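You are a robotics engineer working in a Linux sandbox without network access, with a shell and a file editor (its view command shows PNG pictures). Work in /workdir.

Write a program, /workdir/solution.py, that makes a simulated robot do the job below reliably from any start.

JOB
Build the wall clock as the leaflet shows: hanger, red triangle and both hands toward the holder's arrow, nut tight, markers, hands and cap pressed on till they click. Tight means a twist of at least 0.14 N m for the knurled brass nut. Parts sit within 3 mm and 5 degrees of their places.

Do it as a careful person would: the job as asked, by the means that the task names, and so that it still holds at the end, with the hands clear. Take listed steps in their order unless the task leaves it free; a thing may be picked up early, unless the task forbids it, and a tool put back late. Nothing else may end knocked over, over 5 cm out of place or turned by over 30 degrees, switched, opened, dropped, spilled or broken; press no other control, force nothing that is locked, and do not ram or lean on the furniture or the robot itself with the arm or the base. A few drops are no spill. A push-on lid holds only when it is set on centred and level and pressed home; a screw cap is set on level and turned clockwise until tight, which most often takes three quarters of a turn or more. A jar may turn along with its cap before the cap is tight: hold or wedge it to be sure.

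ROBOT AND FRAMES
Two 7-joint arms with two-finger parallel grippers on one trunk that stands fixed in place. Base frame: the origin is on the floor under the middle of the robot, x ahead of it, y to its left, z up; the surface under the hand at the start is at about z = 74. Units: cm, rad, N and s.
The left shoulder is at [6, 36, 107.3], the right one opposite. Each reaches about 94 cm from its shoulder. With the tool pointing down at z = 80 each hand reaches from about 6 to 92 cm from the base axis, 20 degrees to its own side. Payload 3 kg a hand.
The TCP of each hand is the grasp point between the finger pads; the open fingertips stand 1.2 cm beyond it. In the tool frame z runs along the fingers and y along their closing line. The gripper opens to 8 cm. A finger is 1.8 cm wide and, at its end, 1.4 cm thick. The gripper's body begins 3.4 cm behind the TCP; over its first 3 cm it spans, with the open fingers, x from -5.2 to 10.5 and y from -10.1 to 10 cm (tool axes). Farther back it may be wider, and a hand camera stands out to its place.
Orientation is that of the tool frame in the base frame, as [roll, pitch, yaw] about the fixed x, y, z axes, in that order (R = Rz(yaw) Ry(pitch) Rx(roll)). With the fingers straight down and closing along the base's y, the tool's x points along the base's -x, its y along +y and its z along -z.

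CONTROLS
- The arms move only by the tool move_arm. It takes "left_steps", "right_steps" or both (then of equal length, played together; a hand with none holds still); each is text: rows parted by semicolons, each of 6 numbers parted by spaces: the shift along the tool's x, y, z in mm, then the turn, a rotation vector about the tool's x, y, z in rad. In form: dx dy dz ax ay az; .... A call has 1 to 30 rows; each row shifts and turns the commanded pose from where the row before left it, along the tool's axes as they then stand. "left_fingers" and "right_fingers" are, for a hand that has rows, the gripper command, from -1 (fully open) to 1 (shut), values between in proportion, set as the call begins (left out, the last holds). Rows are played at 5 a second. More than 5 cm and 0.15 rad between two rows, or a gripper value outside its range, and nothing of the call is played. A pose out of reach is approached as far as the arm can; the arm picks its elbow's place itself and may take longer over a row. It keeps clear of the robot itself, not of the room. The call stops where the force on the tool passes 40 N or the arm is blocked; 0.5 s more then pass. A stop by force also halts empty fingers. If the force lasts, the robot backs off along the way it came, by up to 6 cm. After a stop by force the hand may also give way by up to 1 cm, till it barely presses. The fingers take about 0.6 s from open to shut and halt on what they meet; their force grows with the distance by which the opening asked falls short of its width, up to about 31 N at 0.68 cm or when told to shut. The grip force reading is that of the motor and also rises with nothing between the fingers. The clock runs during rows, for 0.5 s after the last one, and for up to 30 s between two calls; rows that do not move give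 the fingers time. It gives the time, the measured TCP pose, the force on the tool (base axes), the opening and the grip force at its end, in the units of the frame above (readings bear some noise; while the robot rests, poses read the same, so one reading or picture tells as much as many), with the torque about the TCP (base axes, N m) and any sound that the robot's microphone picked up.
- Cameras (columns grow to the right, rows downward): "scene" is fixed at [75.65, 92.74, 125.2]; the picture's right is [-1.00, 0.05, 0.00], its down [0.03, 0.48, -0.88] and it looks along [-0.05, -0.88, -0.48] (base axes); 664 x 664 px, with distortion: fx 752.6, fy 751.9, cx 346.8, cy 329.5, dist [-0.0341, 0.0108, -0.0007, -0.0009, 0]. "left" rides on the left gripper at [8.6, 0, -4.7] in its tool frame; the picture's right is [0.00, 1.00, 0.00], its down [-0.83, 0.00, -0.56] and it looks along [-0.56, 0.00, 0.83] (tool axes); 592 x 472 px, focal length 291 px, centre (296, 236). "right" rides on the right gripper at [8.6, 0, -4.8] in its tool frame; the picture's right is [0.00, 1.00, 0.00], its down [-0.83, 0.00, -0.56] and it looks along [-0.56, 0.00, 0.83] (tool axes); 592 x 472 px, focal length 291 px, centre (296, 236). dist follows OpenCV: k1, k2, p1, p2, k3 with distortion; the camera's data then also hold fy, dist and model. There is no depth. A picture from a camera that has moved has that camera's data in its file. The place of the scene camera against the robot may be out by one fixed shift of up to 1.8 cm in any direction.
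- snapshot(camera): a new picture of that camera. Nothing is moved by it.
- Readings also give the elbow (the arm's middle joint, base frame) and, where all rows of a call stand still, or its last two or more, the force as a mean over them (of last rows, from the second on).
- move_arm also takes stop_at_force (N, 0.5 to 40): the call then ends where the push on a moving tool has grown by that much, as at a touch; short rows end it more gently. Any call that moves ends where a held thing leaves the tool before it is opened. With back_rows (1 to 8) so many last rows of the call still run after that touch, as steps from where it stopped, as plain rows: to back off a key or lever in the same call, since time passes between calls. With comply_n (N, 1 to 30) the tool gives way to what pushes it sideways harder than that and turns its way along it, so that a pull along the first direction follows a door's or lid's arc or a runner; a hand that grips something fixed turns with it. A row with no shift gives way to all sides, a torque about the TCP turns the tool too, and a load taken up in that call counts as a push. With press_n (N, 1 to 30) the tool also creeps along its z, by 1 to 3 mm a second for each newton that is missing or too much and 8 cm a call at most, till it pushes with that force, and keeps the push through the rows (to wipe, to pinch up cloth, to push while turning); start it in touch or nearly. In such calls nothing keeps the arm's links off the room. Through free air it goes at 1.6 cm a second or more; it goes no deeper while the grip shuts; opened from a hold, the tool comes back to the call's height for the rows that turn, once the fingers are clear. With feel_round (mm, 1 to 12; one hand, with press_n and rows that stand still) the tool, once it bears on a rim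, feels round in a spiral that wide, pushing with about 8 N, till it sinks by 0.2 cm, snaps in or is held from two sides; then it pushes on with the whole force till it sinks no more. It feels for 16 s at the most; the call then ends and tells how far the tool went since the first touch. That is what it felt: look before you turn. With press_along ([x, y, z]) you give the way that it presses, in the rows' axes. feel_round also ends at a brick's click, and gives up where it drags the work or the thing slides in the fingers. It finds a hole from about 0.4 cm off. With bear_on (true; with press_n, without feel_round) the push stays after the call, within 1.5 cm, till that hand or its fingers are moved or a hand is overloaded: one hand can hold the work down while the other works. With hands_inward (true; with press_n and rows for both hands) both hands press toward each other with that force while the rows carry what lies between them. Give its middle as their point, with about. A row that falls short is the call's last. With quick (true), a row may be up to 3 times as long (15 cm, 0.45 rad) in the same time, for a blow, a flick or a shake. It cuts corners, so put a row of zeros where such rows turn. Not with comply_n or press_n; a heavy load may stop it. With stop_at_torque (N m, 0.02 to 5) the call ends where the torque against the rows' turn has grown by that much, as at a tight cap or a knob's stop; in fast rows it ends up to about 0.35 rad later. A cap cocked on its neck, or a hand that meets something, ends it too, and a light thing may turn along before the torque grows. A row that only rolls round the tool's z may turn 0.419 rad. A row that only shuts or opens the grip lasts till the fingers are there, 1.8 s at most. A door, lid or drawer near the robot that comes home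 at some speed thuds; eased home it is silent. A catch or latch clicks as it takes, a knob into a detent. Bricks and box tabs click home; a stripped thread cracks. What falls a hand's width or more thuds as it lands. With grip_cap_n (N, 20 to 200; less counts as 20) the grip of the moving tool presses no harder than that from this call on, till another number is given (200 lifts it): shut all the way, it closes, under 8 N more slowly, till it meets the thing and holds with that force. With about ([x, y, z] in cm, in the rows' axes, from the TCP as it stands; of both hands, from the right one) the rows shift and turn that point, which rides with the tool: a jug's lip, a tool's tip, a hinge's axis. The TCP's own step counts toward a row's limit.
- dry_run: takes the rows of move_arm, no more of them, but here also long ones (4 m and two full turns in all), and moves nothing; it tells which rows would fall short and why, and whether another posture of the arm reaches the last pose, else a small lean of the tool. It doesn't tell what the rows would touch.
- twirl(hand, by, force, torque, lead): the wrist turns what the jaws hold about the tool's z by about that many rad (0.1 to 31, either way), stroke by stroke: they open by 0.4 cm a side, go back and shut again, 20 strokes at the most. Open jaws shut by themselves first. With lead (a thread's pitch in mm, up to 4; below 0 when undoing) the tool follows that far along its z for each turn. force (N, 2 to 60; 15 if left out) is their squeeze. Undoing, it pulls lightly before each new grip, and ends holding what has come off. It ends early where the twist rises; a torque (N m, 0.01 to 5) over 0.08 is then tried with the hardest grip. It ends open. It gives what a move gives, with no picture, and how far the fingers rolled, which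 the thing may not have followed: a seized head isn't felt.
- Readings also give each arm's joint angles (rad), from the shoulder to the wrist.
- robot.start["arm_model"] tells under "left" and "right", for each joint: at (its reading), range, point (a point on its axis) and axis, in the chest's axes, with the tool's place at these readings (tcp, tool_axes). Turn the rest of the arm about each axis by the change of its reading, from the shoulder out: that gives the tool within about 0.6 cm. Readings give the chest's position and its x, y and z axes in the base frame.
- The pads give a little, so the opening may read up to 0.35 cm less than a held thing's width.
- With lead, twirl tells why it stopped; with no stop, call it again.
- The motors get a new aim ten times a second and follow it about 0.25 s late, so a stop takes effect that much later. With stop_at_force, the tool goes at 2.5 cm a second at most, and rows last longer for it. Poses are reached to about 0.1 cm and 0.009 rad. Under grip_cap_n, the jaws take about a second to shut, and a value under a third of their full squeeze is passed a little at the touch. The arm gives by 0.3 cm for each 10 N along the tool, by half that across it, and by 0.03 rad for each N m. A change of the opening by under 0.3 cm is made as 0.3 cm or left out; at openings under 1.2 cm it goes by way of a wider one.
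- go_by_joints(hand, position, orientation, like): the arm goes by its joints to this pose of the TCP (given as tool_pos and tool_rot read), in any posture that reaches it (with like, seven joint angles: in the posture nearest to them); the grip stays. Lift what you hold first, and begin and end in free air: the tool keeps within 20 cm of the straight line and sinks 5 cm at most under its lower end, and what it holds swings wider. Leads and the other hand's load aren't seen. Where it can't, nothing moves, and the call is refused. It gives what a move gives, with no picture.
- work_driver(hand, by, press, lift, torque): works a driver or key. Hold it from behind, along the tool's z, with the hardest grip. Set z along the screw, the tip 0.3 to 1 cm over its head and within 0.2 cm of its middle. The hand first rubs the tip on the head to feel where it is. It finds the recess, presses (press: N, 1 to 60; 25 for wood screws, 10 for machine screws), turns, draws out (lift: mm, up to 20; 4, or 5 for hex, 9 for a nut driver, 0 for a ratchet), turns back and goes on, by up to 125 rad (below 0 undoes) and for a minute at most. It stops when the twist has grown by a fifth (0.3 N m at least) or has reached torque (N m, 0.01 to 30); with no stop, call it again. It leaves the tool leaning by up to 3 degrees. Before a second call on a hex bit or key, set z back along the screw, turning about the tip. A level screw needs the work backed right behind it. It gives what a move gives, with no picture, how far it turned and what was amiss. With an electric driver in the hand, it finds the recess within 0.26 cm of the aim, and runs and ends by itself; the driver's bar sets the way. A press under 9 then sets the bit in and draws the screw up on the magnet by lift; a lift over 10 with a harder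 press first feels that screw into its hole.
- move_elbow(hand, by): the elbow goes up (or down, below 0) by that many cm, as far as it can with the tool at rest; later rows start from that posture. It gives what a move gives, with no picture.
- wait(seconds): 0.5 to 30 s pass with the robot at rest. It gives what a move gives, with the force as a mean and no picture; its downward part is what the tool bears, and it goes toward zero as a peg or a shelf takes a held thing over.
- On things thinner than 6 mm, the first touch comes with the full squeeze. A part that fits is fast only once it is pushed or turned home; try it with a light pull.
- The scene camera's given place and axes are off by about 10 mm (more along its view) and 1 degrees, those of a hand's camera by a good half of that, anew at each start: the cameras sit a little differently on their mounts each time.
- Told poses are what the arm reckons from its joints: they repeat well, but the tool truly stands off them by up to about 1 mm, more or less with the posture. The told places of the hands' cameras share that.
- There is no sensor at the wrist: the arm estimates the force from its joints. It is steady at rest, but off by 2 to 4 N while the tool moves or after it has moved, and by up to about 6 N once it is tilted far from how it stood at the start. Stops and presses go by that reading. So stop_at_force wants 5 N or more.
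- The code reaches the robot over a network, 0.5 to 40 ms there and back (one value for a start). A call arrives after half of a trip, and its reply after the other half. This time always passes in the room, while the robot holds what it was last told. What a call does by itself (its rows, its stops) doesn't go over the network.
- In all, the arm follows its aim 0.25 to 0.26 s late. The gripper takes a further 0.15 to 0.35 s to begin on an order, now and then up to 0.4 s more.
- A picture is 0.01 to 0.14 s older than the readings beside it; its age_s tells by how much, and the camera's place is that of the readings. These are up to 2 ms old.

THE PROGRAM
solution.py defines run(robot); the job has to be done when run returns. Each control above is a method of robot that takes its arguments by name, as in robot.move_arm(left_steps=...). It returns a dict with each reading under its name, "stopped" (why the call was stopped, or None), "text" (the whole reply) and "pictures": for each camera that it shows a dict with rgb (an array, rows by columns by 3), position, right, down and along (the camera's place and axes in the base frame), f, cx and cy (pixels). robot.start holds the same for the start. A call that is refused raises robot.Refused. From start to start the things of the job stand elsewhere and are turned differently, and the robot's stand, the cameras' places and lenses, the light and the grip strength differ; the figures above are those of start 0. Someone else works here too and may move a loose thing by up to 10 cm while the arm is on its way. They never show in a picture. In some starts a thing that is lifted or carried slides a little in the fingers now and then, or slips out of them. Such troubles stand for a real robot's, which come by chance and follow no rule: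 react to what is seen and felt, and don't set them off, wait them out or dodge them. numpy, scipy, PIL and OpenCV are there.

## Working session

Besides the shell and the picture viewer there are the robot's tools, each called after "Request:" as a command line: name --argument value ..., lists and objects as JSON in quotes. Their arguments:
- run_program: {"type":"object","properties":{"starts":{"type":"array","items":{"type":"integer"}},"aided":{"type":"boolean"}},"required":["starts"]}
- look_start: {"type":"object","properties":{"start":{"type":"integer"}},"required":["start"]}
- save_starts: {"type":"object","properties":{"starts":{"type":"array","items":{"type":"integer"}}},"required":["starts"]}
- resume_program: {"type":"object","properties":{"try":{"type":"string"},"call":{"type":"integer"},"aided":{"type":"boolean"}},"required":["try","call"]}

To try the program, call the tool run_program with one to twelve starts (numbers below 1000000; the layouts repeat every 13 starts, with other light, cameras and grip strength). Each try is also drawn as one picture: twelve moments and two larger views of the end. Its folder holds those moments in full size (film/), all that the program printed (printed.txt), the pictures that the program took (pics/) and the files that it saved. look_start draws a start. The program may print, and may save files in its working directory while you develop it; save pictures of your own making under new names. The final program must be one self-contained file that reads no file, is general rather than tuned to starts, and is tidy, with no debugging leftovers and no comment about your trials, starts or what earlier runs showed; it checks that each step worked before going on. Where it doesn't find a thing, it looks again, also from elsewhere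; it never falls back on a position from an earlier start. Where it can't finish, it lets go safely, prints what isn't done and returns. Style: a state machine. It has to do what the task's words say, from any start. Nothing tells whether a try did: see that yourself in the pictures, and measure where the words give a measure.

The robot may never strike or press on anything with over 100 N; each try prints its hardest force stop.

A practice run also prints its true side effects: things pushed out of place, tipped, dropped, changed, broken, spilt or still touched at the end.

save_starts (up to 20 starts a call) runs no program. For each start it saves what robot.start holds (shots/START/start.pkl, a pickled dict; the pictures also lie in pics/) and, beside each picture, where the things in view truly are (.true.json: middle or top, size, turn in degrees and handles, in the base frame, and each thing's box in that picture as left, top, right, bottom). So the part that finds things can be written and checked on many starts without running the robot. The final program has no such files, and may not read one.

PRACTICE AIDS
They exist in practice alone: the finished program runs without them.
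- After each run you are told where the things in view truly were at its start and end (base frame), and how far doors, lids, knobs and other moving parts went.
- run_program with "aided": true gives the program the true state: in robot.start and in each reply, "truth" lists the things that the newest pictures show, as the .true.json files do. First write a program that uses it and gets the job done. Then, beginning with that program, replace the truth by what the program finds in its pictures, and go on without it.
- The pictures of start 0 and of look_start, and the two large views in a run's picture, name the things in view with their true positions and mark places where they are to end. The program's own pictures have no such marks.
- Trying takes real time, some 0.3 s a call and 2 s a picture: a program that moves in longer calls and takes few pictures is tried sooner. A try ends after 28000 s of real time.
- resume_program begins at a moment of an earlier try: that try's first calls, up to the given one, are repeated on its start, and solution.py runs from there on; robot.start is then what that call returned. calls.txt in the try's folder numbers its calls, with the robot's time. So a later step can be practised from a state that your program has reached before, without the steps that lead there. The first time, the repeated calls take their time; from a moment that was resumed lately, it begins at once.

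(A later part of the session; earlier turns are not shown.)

```bash
cd /workdir; cat src/p8*.py | tail -n +381
```

```text
        return State.LAY_DOWN

    def fit_part(self):
        """Lowers the part.  Where it catches, one with a bore feels round; another is tried beside the spot."""
        step, part, hold, arm = self.step, self.step.part, self.hold, self.hold.arm
        idle, self.link.sounds = arm.load, ""
        goal, enough = part.sink
        bored = not (part.pin or part.body)
        for k, aside in enumerate(PECKS[:4] if bored else POCKET_PECKS if part.body else PECKS):
            if k and bored:
                arm.feel(0.25, 8)
            elif k:
                hold.sag(np.clip(self.above_seat() - part.entry, 0, 0.5))
                arm.rise(0.4)
                self.take_aim(self.above_seat() - 0.1, aside)
            if self.above_seat() >= enough:
                arm.sink(self.above_seat() - goal)
            if self.above_seat() < max(enough, goal + 0.2):
                break
        else:
            raise Trouble(f"the {part.name} does not go on")
        if part.clicks and not arm.press(idle, 26, self.steer) and not self.steer():
            arm.ease(idle)
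            raise Trouble(f"the {part.name} has turned in the fingers")
        arm.ease(idle)
        return self.let_go(self.link.clicked() or self.holds_fast())

    def holds_fast(self):
        """Tries a part on its seat with a light pull, as a click may go unheard.  Home, it takes the dial along."""
        hold, arm, bench = self.hold, self.hold.arm, self.bench
        if not hold.part.clicks or np.linalg.norm((hold.pose - bench.seat(hold.part))[:3]) > 0.6:
            return False
        hand, dial = arm.pose[2], bench.dial_height(arm.look())
        arm.tug(0.3)
        hand, dial = arm.pose[2] - hand, bench.dial_height(arm.look()) - dial
        arm.sink(hand + 0.1)
        return dial > hand / 2

    def let_go(self, fast):
        hold = self.hold
        hold.release()
        self.hold, self.step.clicked = None, fast or self.link.clicked()
        hold.arm.rise(hold.part.entry + 2.5)
        return State.CHECK_MOVEMENT if hold.part is MOVEMENT else State.CHECK_PART

    def steer(self):
        """Keeps a held clock hand on the arrow, and returns whether it is.  Once it has clicked, it is too late."""
        hold, astray = self.hold, 0.0
        for tries_left in (2, 1, 0) if hold.part.pointer else ():
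            hold.look(hold.arm.look())
            astray = wrap(hold.pose[5] - self.bench.seat(hold.part)[5])
            if not (tries_left and 0.015 < abs(astray) < 0.1):
                break
            hold.arm.nudge(0, -astray)
        return abs(astray) < 0.035

    def check_part(self):
        step, part, bench, arm = self.step, self.step.part, self.bench, self.grasp.hold.arm
        view, least = arm.look(), 0.55 if part.pin else 0.45      # a printed ring looks much like a marker
        bench.sight(view)
        pose = find_on_seat([view], part, bench.seat(part, step.hole), least)
        if pose is None:
            views = list(self.views_of(arm, bench.seat(part, step.hole), 17))
            bench.sight(views[0])
            pose = find_on_seat(views, part, bench.seat(part, step.hole), least, anyhow=True)
        seat = bench.seat(part, step.hole)
        if pose is None:
            step.hints = (seat, *step.hints[:1])
            raise Trouble(f"the {part.name} is not on its seat")
        if not step.clicked and (part.clicks or pose[2] - seat[2] > part.resting + 0.45 or tilt_of(pose) > 0.2):
            step.askew, step.misfits = pose, step.misfits + 1
            raise Trouble(f"the {part.name} is not down on its seat")
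        if part.blade and abs(wrap(pose[5] - bench.holder[5])) > np.radians(5):
            self.faults.append(f"the {part.name} toward the arrow: it has clicked on askew")
        if bench.dial_on:
            bench.fitted.append((part, step.hole))
        if part.pin and not step.clicked:
            self.unpressed.append((part, step.hole))
        return State.NEXT_STEP

    def check_movement(self):
        seat = self.bench.seat(MOVEMENT)
        views = list(self.views_of(self.grasp.hold.arm, seat, 21))
        pose, support = fit(views, IN_POCKET, seat, (0.3, 0.3, 0.3, 0.05, 0.05, 0.1), ROUGH)
        if support < 0.5 or gap(pose, seat) > 0.3 or pose[2] > seat[2] + 0.3 or tilt_of(pose) > 0.06:
            self.step.hints = (seat, *self.step.hints[:1])
            raise Trouble("the movement is not down in its pocket")
        self.bench.movement = level((*pose[:2], POCKET_FLOOR), pose[5])
        return State.NEXT_STEP

    def lay_down(self):
        """Lays the held part on the table, to take it anew."""
        hold, room = self.hold, self.bench.room()
        hand = resting_place(room, hold, self.step.troubles)
        hold.arm.go(*low_route(room, hold, moved(hand, up=1.5)), step=2.5, rest=2)
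        hold.arm.sink(1.55)
        self.step.hints = (hold.pose, *self.step.hints[:1])
        hold.release()
        self.hold = None
        hold.arm.rise(4)
        self.step.troubles, self.step.misfits = self.step.troubles + 1, 0
        return self.again()

    def press_markers(self):
        """Presses the markers home with a fingertip, each till it clicks."""
        arm, bench = self.left.alone(), self.bench
        arm.travel(arm.viewpoint(bench.dial, 20, arm.outward(bench.dial), 0.35), opening=0, grip_cap_n=FULL_GRIP)
        if not bench.sight(arm.look()):
            raise Trouble("the dial is not on its seat")
        while self.unpressed:
            part, hole = self.unpressed[0]
            seat = bench.seat(part, hole)
            touch = hand_pose(seat[:3] + (part.height + tip_depth(0)) * UP, arm.outward(seat))
            arm.travel(moved(touch, up=1.2), above=9.3)
            idle, self.link.sounds = arm.load, ""
            arm.sink(1.9, 8)
            if abs(arm.pose[2] - touch[2]) > 0.45:
                bench.fitted.remove(self.unpressed.pop(0))
                self.step.troubles += 1
                self.steps.insert(0, Step(part.name, State.FIND_PART, part, hints=(seat,)))
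                raise Trouble("it is not down in its hole")
            clicked = arm.press(idle, 28)
            arm.rise(1.5)
            if not clicked and self.step.troubles % 3 < 2:    # silent under three such pushes, it was home before
                raise Trouble("a marker did not click")
            self.step.troubles += not clicked
            self.unpressed.pop(0)
        return State.NEXT_STEP

    # ------------------------------------------------------------------------------ the dial

    def reach_under_rim(self, arm, cradle, slack, up=0.0):
        """Lowers a hand beside the dial; its fingertips would tip the dial if they came down on it."""
        dial = self.bench.dial
        arm.travel(moved(cradle.pose(arm, slack, up), up=5), above=9.5, opening=cradle.OPENINGS[arm.side])
        seen = sight_dial(arm, dial)
        if gap(seen, dial) > 1.2:
            raise Trouble("the dial is no longer where it was")
        hand = cradle.pose(arm, slack + max(0, arm.sign * (seen - dial)[:3] @ heading(cradle.line)), up)
        arm.go(moved(hand, up=5))
        arm.approach(hand, 0.5)

    def lift_dial(self):
        left, right, bench = self.left, self.right, self.bench
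        if bench.dial_on:
            return State.CHECK_DIAL
        self.survey_dial()
        left.go(left.viewpoint(moved(bench.dial, (-3, 0, 0)), 24, np.pi / 2))
        bench.dial = sight_dial(left, bench.dial)
        push, cradle = dial_grasp(self.arms, bench.dial, bench.dial_turn())
        self.reach_under_rim(right.alone(), cradle, max(0, 2.2 - np.linalg.norm(push)), -0.3)
        if push.any():
            toward = push / np.linalg.norm(push)
            start = left.wound(hand_pose(bench.dial[:3] - 11.5 * toward, bearing(toward)))
            left.travel(moved(start, up=4), above=9.5, opening=4)
            left.approach(start, 0.5)
            left.go(moved(start, push + 1.33 * toward), step=0.25)
            left.go(moved(start, push), step=1)
            bench.dial = moved(bench.dial, push)
        self.reach_under_rim(left, cradle, 2, -0.3)
        dial = cradle.look(bench.dial)
        cradle.middle, bench.dial = dial[:3], level(dial, dial[5])
        self.cradle, self.first_cradle = cradle, copy(cradle)
        cradle.move(cradle.poses(up=-0.3), step=0.4)
        return State.SEAT_DIAL

    def shift_dial(self, shift, line, lean=Cradle.LEAN, **options):
        bench, cradle = self.bench, self.cradle
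        bench.dial = level(bench.dial[:3] + shift, bench.dial[5] + line - cradle.line)
        cradle.sweep(cradle.middle + shift, line, lean, **options)

    def raise_dial(self):
        cradle = self.cradle
        self.shift_dial((DIAL_STAND + 3 - cradle.middle[2]) * UP, cradle.line, cradle.lean, step=0.5)

    def seated_line(self):
        """The cradle's line at the holder that turns the triangle as near to the arrow as may be."""
        return np.clip(self.cradle.line + self.bench.dial_turn(), *SEATED_LINES)

    def seat_dial(self):
        """Threads the dial onto the shaft, looking at it before each of the shaft's steps."""
        bench, cradle = self.bench, self.cradle
        self.raise_dial()
        if cradle.look(bench.dial)[2] < bench.dial[2] - 1:
            raise Trouble("the dial did not come up")
        self.shift_dial(np.r_[(bench.movement - bench.dial)[:2], 0], self.seated_line())
        for underside in (SHAFT_TIP + 0.8, SHAFT_TIP + 0.3, SHAFT_SLEEVE + 0.3, SHAFT_BRASS + 0.3, SHAFT_BRASS - 0.8):
            bench.dial = seen = cradle.look(bench.dial)
            cradle.seesaw += 0.6 * DIAL_RADIUS * thing_axes(seen)[:, 2] @ heading(cradle.line)
            shift = bench.movement[:3] + underside * UP - on(seen, -DIAL_THICK * UP)
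            self.shift_dial(shift, self.seated_line(), step=0.3, stop_at_force=14)
        if cradle.look(bench.dial)[2] > bench.dial[2] + 0.4:
            raise Trouble("the dial has caught on the shaft")
        bench.dial[2], bench.dial_on, self.cradle = DIAL_SEAT, True, None
        cradle.set_down(DIAL_SEAT)
        cradle.leave()
        return State.CHECK_DIAL

    def put_back_dial(self):
        cradle, first = self.cradle, self.first_cradle
        self.raise_dial()
        self.shift_dial(np.r_[(first.middle - cradle.middle)[:2], 0], first.line, first.lean)
        self.bench.dial[2], self.cradle = DIAL_STAND, None
        cradle.set_down(DIAL_STAND)
        cradle.leave()
        return self.again()

    def check_dial(self):
        arm, bench = self.left.alone(), self.bench
        arm.travel(arm.viewpoint(bench.dial, 20, arm.pose[3], 0.2))
        dial, support = fit([arm.look()], dial_shape(), bench.dial, (0.5, 0.5, 0.5, 0.05, 0.05, 0.2), (12,) + ROUGH)
        if support < 0.45 or dial[2] > DIAL_SEAT + 0.3 or gap(dial, bench.movement) > 0.4:
            raise Trouble("the dial is not down on the shaft")
        bench.dial = level((*dial[:2], DIAL_SEAT), dial[5])
        return State.NEXT_STEP if abs(bench.dial_turn()) < 0.025 else State.TURN_DIAL

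    def turn_dial(self):
        """Turns the dial on the shaft, stroke by stroke, till its triangle points at the arrow."""
        bench, cradle = self.bench, Cradle(self.arms, self.bench.dial, SEATED_LINES.mean(), touch=Cradle.RAMP)
        for arm in self.arms:
            self.reach_under_rim(arm, cradle, 1.5)
        for _ in range(22):
            bench.dial[5] = cradle.look(bench.dial)[5]
            turn = np.clip(bench.dial_turn(), -np.ptp(SEATED_LINES), np.ptp(SEATED_LINES))
            if abs(turn) < 0.014:
                cradle.leave()
                return State.CHECK_DIAL
            cradle.line = SEATED_LINES.mean() - turn / 2
            cradle.move(cradle.poses(1.2, 0.1), step=1)
            cradle.settle((0.1, 0), (0.1, 0.5))
            cradle.line += turn
            bench.dial[5] += turn
            cradle.settle((0.1, 0.5))
            cradle.set_down(DIAL_SEAT)
        raise Trouble("the dial does not turn")

    # -------------------------------------------------------------------------------- the nut

    def reach_for_nut(self):
        """Brings the left hand over the nut; returns its pose round it, wound fully back."""
        arm, bench = self.left.alone(), self.bench
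        azimuth = arm.outward(bench.dial) + 4.8
        arm.travel(hand_pose(bench.dial[:3] + 6.5 * UP, azimuth), opening=3.2)
        if not bench.sight(arm.look()):
            raise Trouble("the dial is not on its seat")
        return hand_pose(bench.dial[:3] + (0.4 + tip_depth(0)) * UP, azimuth)

    def take_nut(self, hand, force):
        arm = self.left
        arm.twist(arm.pose[3] - hand[3], 0.41)
        arm.approach(hand, 0.6)
        arm.grip(force)
        if not 1.7 < arm.opening < 2.4:
            raise Trouble("the nut is not between the fingers")

    def run_down_nut(self):
        """Spins the nut down the thread till about a turn is left."""
        arm, hand = self.left, self.reach_for_nut()
        while self.nut_turned < FREE_THREAD:
            self.take_nut(hand, SOFT_GRIP)
            arm.twist(NUT_STROKE, 0.3)
            arm.open(3.2)
            self.nut_turned += NUT_STROKE
        arm.rise(5)
        return State.NEXT_STEP

    def tighten_nut(self):
        """Turns the nut on till it has twice resisted hard enough to pry the jaws apart."""
        arm, hand, pried = self.left, self.reach_for_nut(), 0
        for _ in range(8):
            if pried < 2:
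                self.take_nut(hand, WRENCH_GRIP)
                pried += self.wrench(arm)
                arm.open(3.2)
        arm.rise(5)
        if not pried and self.step.troubles < PATIENCE:
            self.bench.fitted.remove((NUT, None))
            self.step.troubles, self.nut_turned = self.step.troubles + 6, 0.0
            self.steps[:0] = put_nut(askew=turned_over(NUT, self.bench.seat(NUT)))
            raise Trouble("it spins without taking the thread, so it is turned over")
        if pried < 2 or not self.bench.sight(arm.look()):
            raise Trouble("the nut does not come tight")
        if abs(wrap(self.bench.dial[5] - self.bench.holder[5] + POCKET_PLAY)) > 0.047:
            self.take_nut(hand - [0, 0, 0, 2.5, 0, 0], FULL_GRIP)
            arm.twist(-2.5, 0.2)
            self.steps.insert(0, Step("aligning the dial", State.CHECK_DIAL))
            self.steps[1].troubles += 3
            raise Trouble("it has turned along with the nut")
        return State.NEXT_STEP

    def wrench(self, arm):
        """One stroke.  To pry the jaws off the nut's flats takes more than 0.14 N m, even with a weak grip."""
        least = arm.opening
        for _ in range(int(NUT_STROKE / 0.14)):
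            arm.twist(0.14, 0.14)
            least = min(least, arm.opening)
            if least < NUT_FLATS and arm.opening > least + 0.05:
                return True
        return False

    def inspect(self):
        """Looks over the finished clock."""
        bench = self.bench
        views = list(self.views_of(self.arms[self.step.troubles % 2], bench.dial, 22))
        if not bench.sight(views[0]) or abs(wrap(bench.dial[5] - bench.holder[5])) > np.radians(5):
            raise Trouble("the dial does not point at the arrow")
        for part, hole in bench.fitted:
            if (part.pin or part is CAP) and find_on_seat(views, part, bench.seat(part, hole)) is None:
                raise Trouble(f"a {part.name} is not in its place")
        minute, support = fit(views, MINUTE.shape, bench.seat(MINUTE), (0.05, 0.05, 0.15, 0.02, 0.02, 0.1))
        if support < 0.35 or abs(wrap(minute[5] - bench.holder[5])) > np.radians(5):
            raise Trouble("the minute hand does not point at the arrow")
        return State.NEXT_STEP


def run(robot):
    Job(robot).run()
```

```bash
cd /workdir; cat src/p6*.py
```

```text
# ----------------------------------------------------------------------------------- the arms

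FULL_GRIP, WRENCH_GRIP, SOFT_GRIP = 200, 32, 20
FULL_STRETCH = 70.7
STILL = np.zeros(6)
FINGERTIPS = slice(20)                    # among the balls that cover a hand


class Trouble(Exception):
    """A step did not go as meant; a fresh look may mend it."""


def tip_depth(lean):
    """How far the lowest point of the fingertips lies under the TCP."""
    return 0.5 * abs(np.sin(lean)) + 0.8 * np.cos(lean) + 0.4


def hand_balls(hand, opening):
    """Balls (x, y, z, radius) that cover a hand with a margin, beginning with its fingertips."""
    finger = [(x, y, 0.8, 0.44) for x in (-0.5, 0.5) for y in (0.4, 1.0)]
    finger += [(x, y, 1.06, 0.15) for x in (-0.76, 0.76) for y in (0.1, 0.7, 1.3)]
    finger += [(x, 0.7, z, 0.7) for x in (-0.25, 0.25) for z in (0, -1)] + [(0, 1.5, -2.3, 1.25)]
    balls = [(x, side * (y + opening / 2), z, radius) for x, y, z, radius in finger for side in (1, -1)]
    balls += [(x, y, -4.45, 1.4) for x in (-1.6, 1.6) for y in np.arange(-9, 9.1, 1.5)]
    balls += [(-5.0, y, -4.7, 0.8) for y in np.arange(-4.2, 4.3, 1.05)]
    balls += [(x, y, z, 0.9) for x, z in ((9.5, -5.2), (7.8, -6.2), (10.9, -7.2)) for y in (-1.5, 0, 1.5)]
    balls = np.array(balls)
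    balls[:, :3] = balls[:, :3] @ hand_axes(*hand[3:]).T + hand[:3]
    return balls


def rows_between(start, end, count):
    """Rows for move_arm that lead a hand evenly from one pose to another."""
    rows, axes = [], hand_axes(*start[3:])
    for pose in np.linspace(start, end, count + 1)[1:]:
        after = hand_axes(*pose[3:])
        rows.append(np.r_[10 * (end - start)[:3] @ axes / count, Rotation.from_matrix(axes.T @ after).as_rotvec()])
        axes = after
    return rows


def as_text(rows):
    return "; ".join(" ".join(f"{x:.5f}" for x in row) for row in rows)


class Link:
    """The robot, its latest readings, and the sounds heard since they were last cleared."""

    def __init__(self, robot):
        self.robot, self.reply, self.sounds = robot, robot.start, ""

    def play(self, rows, **options):
        """Plays rows for some arms together; returns why they were stopped, if they were."""
        for k in range(0, max(map(len, rows.values())), 30):
            steps = {f"{arm.side}_steps": as_text(own[k:k + 30]) for arm, own in rows.items()}
            self.reply = self.robot.move_arm(**steps, **options)
            self.sounds += f" {self.reply.get('heard') or ''}"
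            if self.reply["stopped"]:
                return self.reply["stopped"]
        return None

    def follow(self, paths, step=4.5, swing=0.13, rest=1, **options):
        """Leads some arms together from where they are through lists of poses."""
        rows = {arm: [] for arm in paths}
        now = {arm: arm.pose for arm in paths}
        for poses in zip(*paths.values()):
            ways = np.array([pose - now[arm] for arm, pose in zip(paths, poses)])
            count = int(max(np.linalg.norm(ways[:, :3], axis=1).max() / step,
                            np.linalg.norm(ways[:, 3:], axis=1).max() / swing)) + 1
            for arm, pose in zip(paths, poses):
                rows[arm] += rows_between(now[arm], pose, count)
                now[arm] = pose
        return self.play({arm: own + [STILL] * rest for arm, own in rows.items()}, **options)

    def clicked(self):
        return "snap" in self.sounds or "click" in self.sounds


class Arm:
    """One arm with its camera."""

    def __init__(self, link, side):
        self.link, self.side = link, side
        self.sign = 1 if side == "left" else -1
        self.shift = -74.0 * UP           # from its readings to the frame that both arms share
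        self.shoulder = np.array([6.0, 36.0 * self.sign, 107.3]) + self.shift
        self.other = None
        self.white, self.mount = None, np.zeros(6)
        self.cramped = False

    def reading(self, name):
        return np.array(self.link.reply[f"{self.side}_{name}"], float)

    @property
    def pose(self):
        place = self.reading("tool_pos") + self.shift
        azimuth, lean, roll = attitude(Rotation.from_euler("xyz", self.reading("tool_rot")).as_matrix())
        wound = self.outward(place) + self.sign * (np.pi + self.reading("joint angles")[6])
        return np.r_[place, wound + wrap(azimuth - wound), lean, roll]

    @property
    def opening(self):
        return float(self.reading("opening"))

    @property
    def squeezes(self):
        return self.reading("grasp_force") > 1.2

    @property
    def load(self):
        """The upward force on the tool."""
        return self.reading("wrist_force")[2]

    @property
    def down(self):
        """Which way is down, in the tool's axes."""
        return (-UP @ hand_axes(*self.pose[3:])).tolist()

    # reach

    def outward(self, place):
        return bearing(place[:3] - self.shoulder)

    def wound(self, pose):
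        """The same pose, with its azimuth counted within the wrist's range."""
        middle = self.outward(pose) + self.sign * 2.36
        return np.r_[pose[:3], middle + wrap(pose[3] - middle), pose[4:]]

    def stretch(self, pose):
        """How far the wrist joint lies from the shoulder."""
        along = hand_axes(*pose[3:])[:, 2]
        back = self.shoulder - (pose[:3] - 20.7 * along)
        return np.hypot(np.sqrt(back @ back - (back @ along) ** 2) - 8.8, back @ along)

    def reaches(self, pose):
        forearm = (0.9 * heading(self.outward(pose)) - 0.42 * UP) @ hand_axes(*pose[3:])
        turn = pose[3] - self.outward(pose)
        wrist = turn + wrap(bearing(forearm) - turn) - self.sign * 2.36
        return abs(wrist) <= 2.8 and self.stretch(pose) <= FULL_STRETCH

    def drawn_in(self, pose):
        """A pose, moved toward the shoulder by as much as it is out of reach."""
        return moved(pose, -1.1 * max(0, self.stretch(pose) - FULL_STRETCH) * heading(self.outward(pose)))

    def route(self, start, goal, step, swing=0.12):
        """Poses from a start to a goal, all within reach."""
        count = int(max(np.linalg.norm((goal - start)[:3]) / step, np.linalg.norm((goal - start)[3:]) / swing)) + 1
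        return np.array([start, *map(self.drawn_in, np.linspace(start, goal, count + 1)[1:-1]), goal])

    def could_go(self, *poses):
        """Asks the robot whether the arm can go on through some poses."""
        self.alone().unbend(poses[0])
        rows, now = [], self.pose
        for pose in poses:
            way = self.route(now, pose, 15, 0.6)
            rows += [rows_between(start, end, 1)[0] for start, end in zip(way, way[1:])]
            now = pose
        reply = self.link.robot.dry_run(**{f"{self.side}_steps": as_text(rows[:30])})
        return f"{self.side} hand would fall short" not in reply

    # motions

    def fingers(self, opening):
        return {} if opening is None else {f"{self.side}_fingers": 1 - min(opening, 8.0) / 4}

    def go(self, *poses, opening=None, leeway=1.5, **options):
        """Moves through free air."""
        stopped = self.link.follow({self: poses}, **self.fingers(opening), **options)
        if stopped:
            raise Trouble(f"the {self.side} arm was stopped: {stopped}")
        short = np.linalg.norm((self.pose - poses[-1])[:3])
        self.cramped |= short > 1.5
        if short > leeway:
            raise Trouble(f"the {self.side} arm fell short")

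    def travel(self, goal, above=10.5, rest=2, **options):
        """Moves up till the whole hand is above a height, across, and down."""
        self.unbend(goal)
        way = self.route(self.pose, goal, 4.0)
        for pose in way:
            balls = hand_balls(pose, 0)
            pose[2] += max(0, above - (balls[:, 2] - balls[:, 3]).min())
        self.go(*way, goal, rest=rest, **options)

    def rise(self, by):
        self.go(moved(self.pose, up=by), step=1.5)

    def approach(self, goal, step=0.4):
        """Moves gently to where nothing should be in the way."""
        self.go(goal, step=step, stop_at_force=12)

    def sink(self, depth, force=6):
        """Moves straight down; returns whether something was in the way."""
        return bool(self.link.follow({self: [moved(self.pose, up=-depth)]}, step=0.12, stop_at_force=force))

    def graze(self, height, more):
        """Sinks to a height, or up to so much more, till it touches.  An early stop may be the reading's noise."""
        touched = self.sink(self.pose[2] - height + more, 5)
        return self.sink(self.pose[2] - height + more, 7) if self.pose[2] > height + 0.15 else touched

    def nudge(self, down, turn=0.0):
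        """Shifts the commanded pose down and turns it about the vertical, whatever the hand bears on."""
        now = self.pose
        return self.link.play({self: rows_between(now, now + (0, 0, -down, turn, 0, 0), 1) + [STILL] * 2})

    def press(self, idle, limit, ready=lambda: True):
        """Bears down harder and harder till something clicks, with a check before each push."""
        for down in [0.4] + [0.16] * 10:
            if self.link.clicked() or self.load - idle > limit or not ready() or self.nudge(down):
                break
        return self.link.clicked()

    def ease(self, idle):
        """Backs off till the hand hardly presses."""
        for _ in range(4):
            if self.load - idle > 4:
                self.nudge(-0.035 * (self.load - idle))

    def tug(self, by):
        """Pulls little by little till the hand has come up by so much."""
        goal = self.pose[2] + by
        for _ in range(20):
            if self.pose[2] < goal:
                self.nudge(-0.15)

    def feel(self, width, force):
        """Feels round, in a spiral of that width, for the hole under what is held."""
        self.link.play({self: [STILL] * 3}, press_n=force, feel_round=10 * width, press_along=self.down)

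    def twist(self, angle, step, **options):
        """Rolls the hand round its fingers; clockwise from above where they point down."""
        count = int(abs(angle) / step + 0.999)
        if abs(angle) > 0.02:
            self.link.play({self: [np.r_[np.zeros(5), angle / count]] * count + [STILL] * 2}, **options)

    def grip(self, force=FULL_GRIP, opening=0.0):
        self.link.play({self: [STILL] * 8}, grip_cap_n=force, **self.fingers(opening))

    def open(self, opening):
        self.link.play({self: [STILL] * 4}, **self.fingers(opening))

    def withdraw(self):
        """Lets go and backs out along the fingers."""
        if self.squeezes and self.opening > 0.3:
            self.open(self.opening + 1.2)
        now = self.pose
        if now[2] < 12:
            back = moved(now, -3.5 * hand_axes(*now[3:])[:, 2])
            self.go(back, moved(back, up=4), step=1.5)

    def unbend(self, goal):
        """Goes by its joints to above a goal.  Rows would leave it twisted, or twist it near its shoulder."""
        joints = self.reading("joint angles")
        twisted = joints[1] < 0.1 or abs(joints[2]) > 1.0 or abs(joints[4]) > 2.2
        if self.cramped or twisted and not self.squeezes:
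            if self.pose[2] < 17:
                with suppress(Trouble):
                    self.rise(19 - self.pose[2])
            if self.pose[2] < 12:
                raise Trouble(f"the {self.side} arm can't rise")
            goal = self.drawn_in(moved(goal, up=max(0, 19 - goal[2])))
            outward = self.outward(goal)
            with suppress(self.link.robot.Refused):
                self.link.reply = self.link.robot.go_by_joints(
                    hand=self.side, position=(goal[:3] - self.shift).tolist(),
                    orientation=Rotation.from_matrix(hand_axes(*goal[3:])).as_euler("xyz").tolist(),
                    like=[-self.sign * outward, 0.3, 0, 1.8, 0, 1.1, self.sign * (goal[3] - outward) - np.pi])
                self.cramped = False

    def park(self):
        now, place = self.pose, np.array([59.0, 66.0 * self.sign, 24.0])
        if gap(now, place) > 2:
            pose = hand_pose(place, now[3])
            self.travel(pose if self.reaches(pose) else hand_pose(place, self.outward(place)), above=18)

    def alone(self):
        """Has the other arm make room."""
        self.other.park()
        return self

    # seeing

    def viewpoint(self, target, distance, azimuth, lean=0.6, roll=0.0, aside=0.0):
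        """The pose that shows a target from a distance; with a lean of 0.6 it looks straight down."""
        sight = rotation(0, aside, 0) @ CAMERA_AXES[:, 2]
        return self.drawn_in(hand_pose(target, azimuth, lean, CAMERA + distance * sight, roll))

    def look(self):
        picture = self.link.robot.snapshot(camera=self.side)["pictures"][self.side]
        if self.white is None:
            self.white = table_colour(picture["rgb"])
        return View(picture, self.shift, self.pose, self.opening, self.white, self.mount)


class Hold:
    """A part in a hand: its place and axes in the tool frame."""

    def __init__(self, arm, part, width, hand, pose):
        self.arm, self.part, self.width = arm, part, width
        self.update(hand, pose)
        self.place[1] = 0.0

    def update(self, hand, pose):
        axes = hand_axes(*hand[3:])
        self.place, self.axes = (pose[:3] - hand[:3]) @ axes, axes.T @ thing_axes(pose)

    def pose_at(self, hand):
        axes = hand_axes(*hand[3:])
        return thing_pose(hand[:3] + axes @ self.place, axes @ self.axes)

    @property
    def pose(self):
        return self.pose_at(self.arm.pose)

    @property
    def firm(self):
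        return self.arm.squeezes and -0.5 < self.arm.opening - self.width < 0.2

    @property
    def lean(self):
        """The hand's lean at which the part is upright."""
        return np.arctan2(self.axes[0, 2], -self.axes[2, 2])

    @property
    def spin(self):
        """How far the upright part's x is turned from the hand's azimuth."""
        return bearing(hand_axes(0, self.lean) @ self.axes[:, 0])

    def hand_for(self, seat, azimuth):
        """The hand's pose that sets the part on a seat; a part with a blade decides the azimuth."""
        azimuth = seat[5] - self.spin if self.part.blade else azimuth
        return self.arm.wound(hand_pose(seat, azimuth, self.lean, self.place))

    def shut(self):
        """Shuts the fingers.  Rubber has to stay round: it is held lightly, and taken anew if it is squashed."""
        if self.part is not SPACER:
            return self.arm.grip()
        for squeeze in (0.4, 0.4, 0.45, 0.5):
            self.arm.grip(opening=self.width - squeeze)
            if self.firm:
                return
            self.release()

    def check(self):
        if not self.firm:
            raise Trouble(f"the {self.part.name} is not in the fingers")

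    def look(self, view):
        """Measures the part in the fingers, where it may have slid."""
        self.check()
        pose, support = measure([view], self.part, self.pose)
        if support < 0.35 or points_so([view], self.part, pose) < 0.5:
            raise Trouble(f"the {self.part.name} can't be made out in the fingers")
        self.update(view.hand, pose)

    def sag(self, by):
        """Notes that the part hangs lower than was thought; in the picture it stays where it is."""
        ray = self.place - CAMERA
        self.place = self.place + ray * by / (self.arm.down @ ray)

    def release(self):
        self.arm.open(self.width + 0.9)


class Cradle:
    """The open fingers of both hands as ramps under the dial's rim, their cameras facing its middle."""

    OPENINGS = {"left": 8.0, "right": 1.3}
    LEAN = 0.55
    NOTCH, RAMP = (0.72, 0, -0.8), (0.88, 0, -0.1)        # behind the pads, and on them

    def __init__(self, arms, middle, line, lean=LEAN, touch=NOTCH):
        self.arms = arms
        self.touch = touch                # where the rim lies on the fingers
        self.middle = middle[:3]          # of the face of a dial that lies as meant
        self.line = line                  # from the right hand to the left one
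        self.lean = lean                  # of the right hand, which reaches farther when it leans more
        self.seesaw = 0.0                 # how much higher the left hand stands

    def pose(self, arm, slack=0.0, up=0.0):
        away = np.sqrt(DIAL_RADIUS ** 2 - (self.OPENINGS[arm.side] / 2) ** 2) - 0.1 + slack
        rim = self.middle + (up - DIAL_THICK) * UP + arm.sign * (away * heading(self.line) + self.seesaw * UP)
        azimuth, lean = (self.line + np.pi, self.LEAN) if arm.side == "left" else (self.line, self.lean)
        return hand_pose(rim, azimuth, lean, self.touch)

    def poses(self, slack=0.0, up=0.0):
        return [self.pose(arm, slack, up) for arm in self.arms]

    def move(self, *stations, step=0.3, **options):
        """Leads both hands through pairs of poses."""
        paths = dict(zip(self.arms, zip(*stations)))
        stopped = self.arms[0].link.follow(paths, step=step, swing=0.06 * max(step, 1), rest=2, **options)
        if stopped:
            raise Trouble(f"the hands were stopped: {stopped}")

    def settle(self, *offsets):
        """Goes gently through some (slack, up) offsets."""
        self.move(*(self.poses(*offset) for offset in offsets), stop_at_force=14)

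    def sweep(self, middle, line, lean, step=1.2, **options):
        """Carries the dial to another place, turning the hands' line."""
        start, end, stations = np.r_[self.middle, self.line, self.lean], np.r_[middle, line, lean], []
        for state in np.linspace(start, end, int(np.linalg.norm((end - start) * [1, 1, 1, 10, 15])) + 2)[1:]:
            self.middle, self.line, self.lean = state[:3], state[3], state[4]
            stations.append(self.poses())
        self.move(*stations, step=step, **options)

    def set_down(self, height):
        self.middle, self.seesaw, self.touch = np.r_[self.middle[:2], height], 0.0, self.RAMP
        self.settle((0, 0.1), (1.2, 0.1))

    def leave(self):
        self.move(self.poses(1.2, 9), step=2)

    def look(self, expected):
        """The dial's pose, as the mean of what both cameras show."""
        return np.mean([sight_dial(arm, expected) for arm in self.arms], 0)


def sight_dial(arm, expected):
    view, shape = arm.look(), dial_shape(bare=True)
    pose = snap(view, shape, expected, 1.2)
    near = fit([view], shape, level(pose, pose[5]), (0.3, 0.3, 0.3, 0.02, 0.02, 0.03), ROUGH[1:])
    far = fit([view], shape, pose, (0.5, 0.5, 0.5, 0.08, 0.08, 0.08), (14, 9) + ROUGH)
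    pose, support = near if near[1] >= far[1] else far
    if support < 0.45 or tilt_of(pose) > 0.15:
        raise Trouble("the dial does not lie level where it should")
    return pose
```

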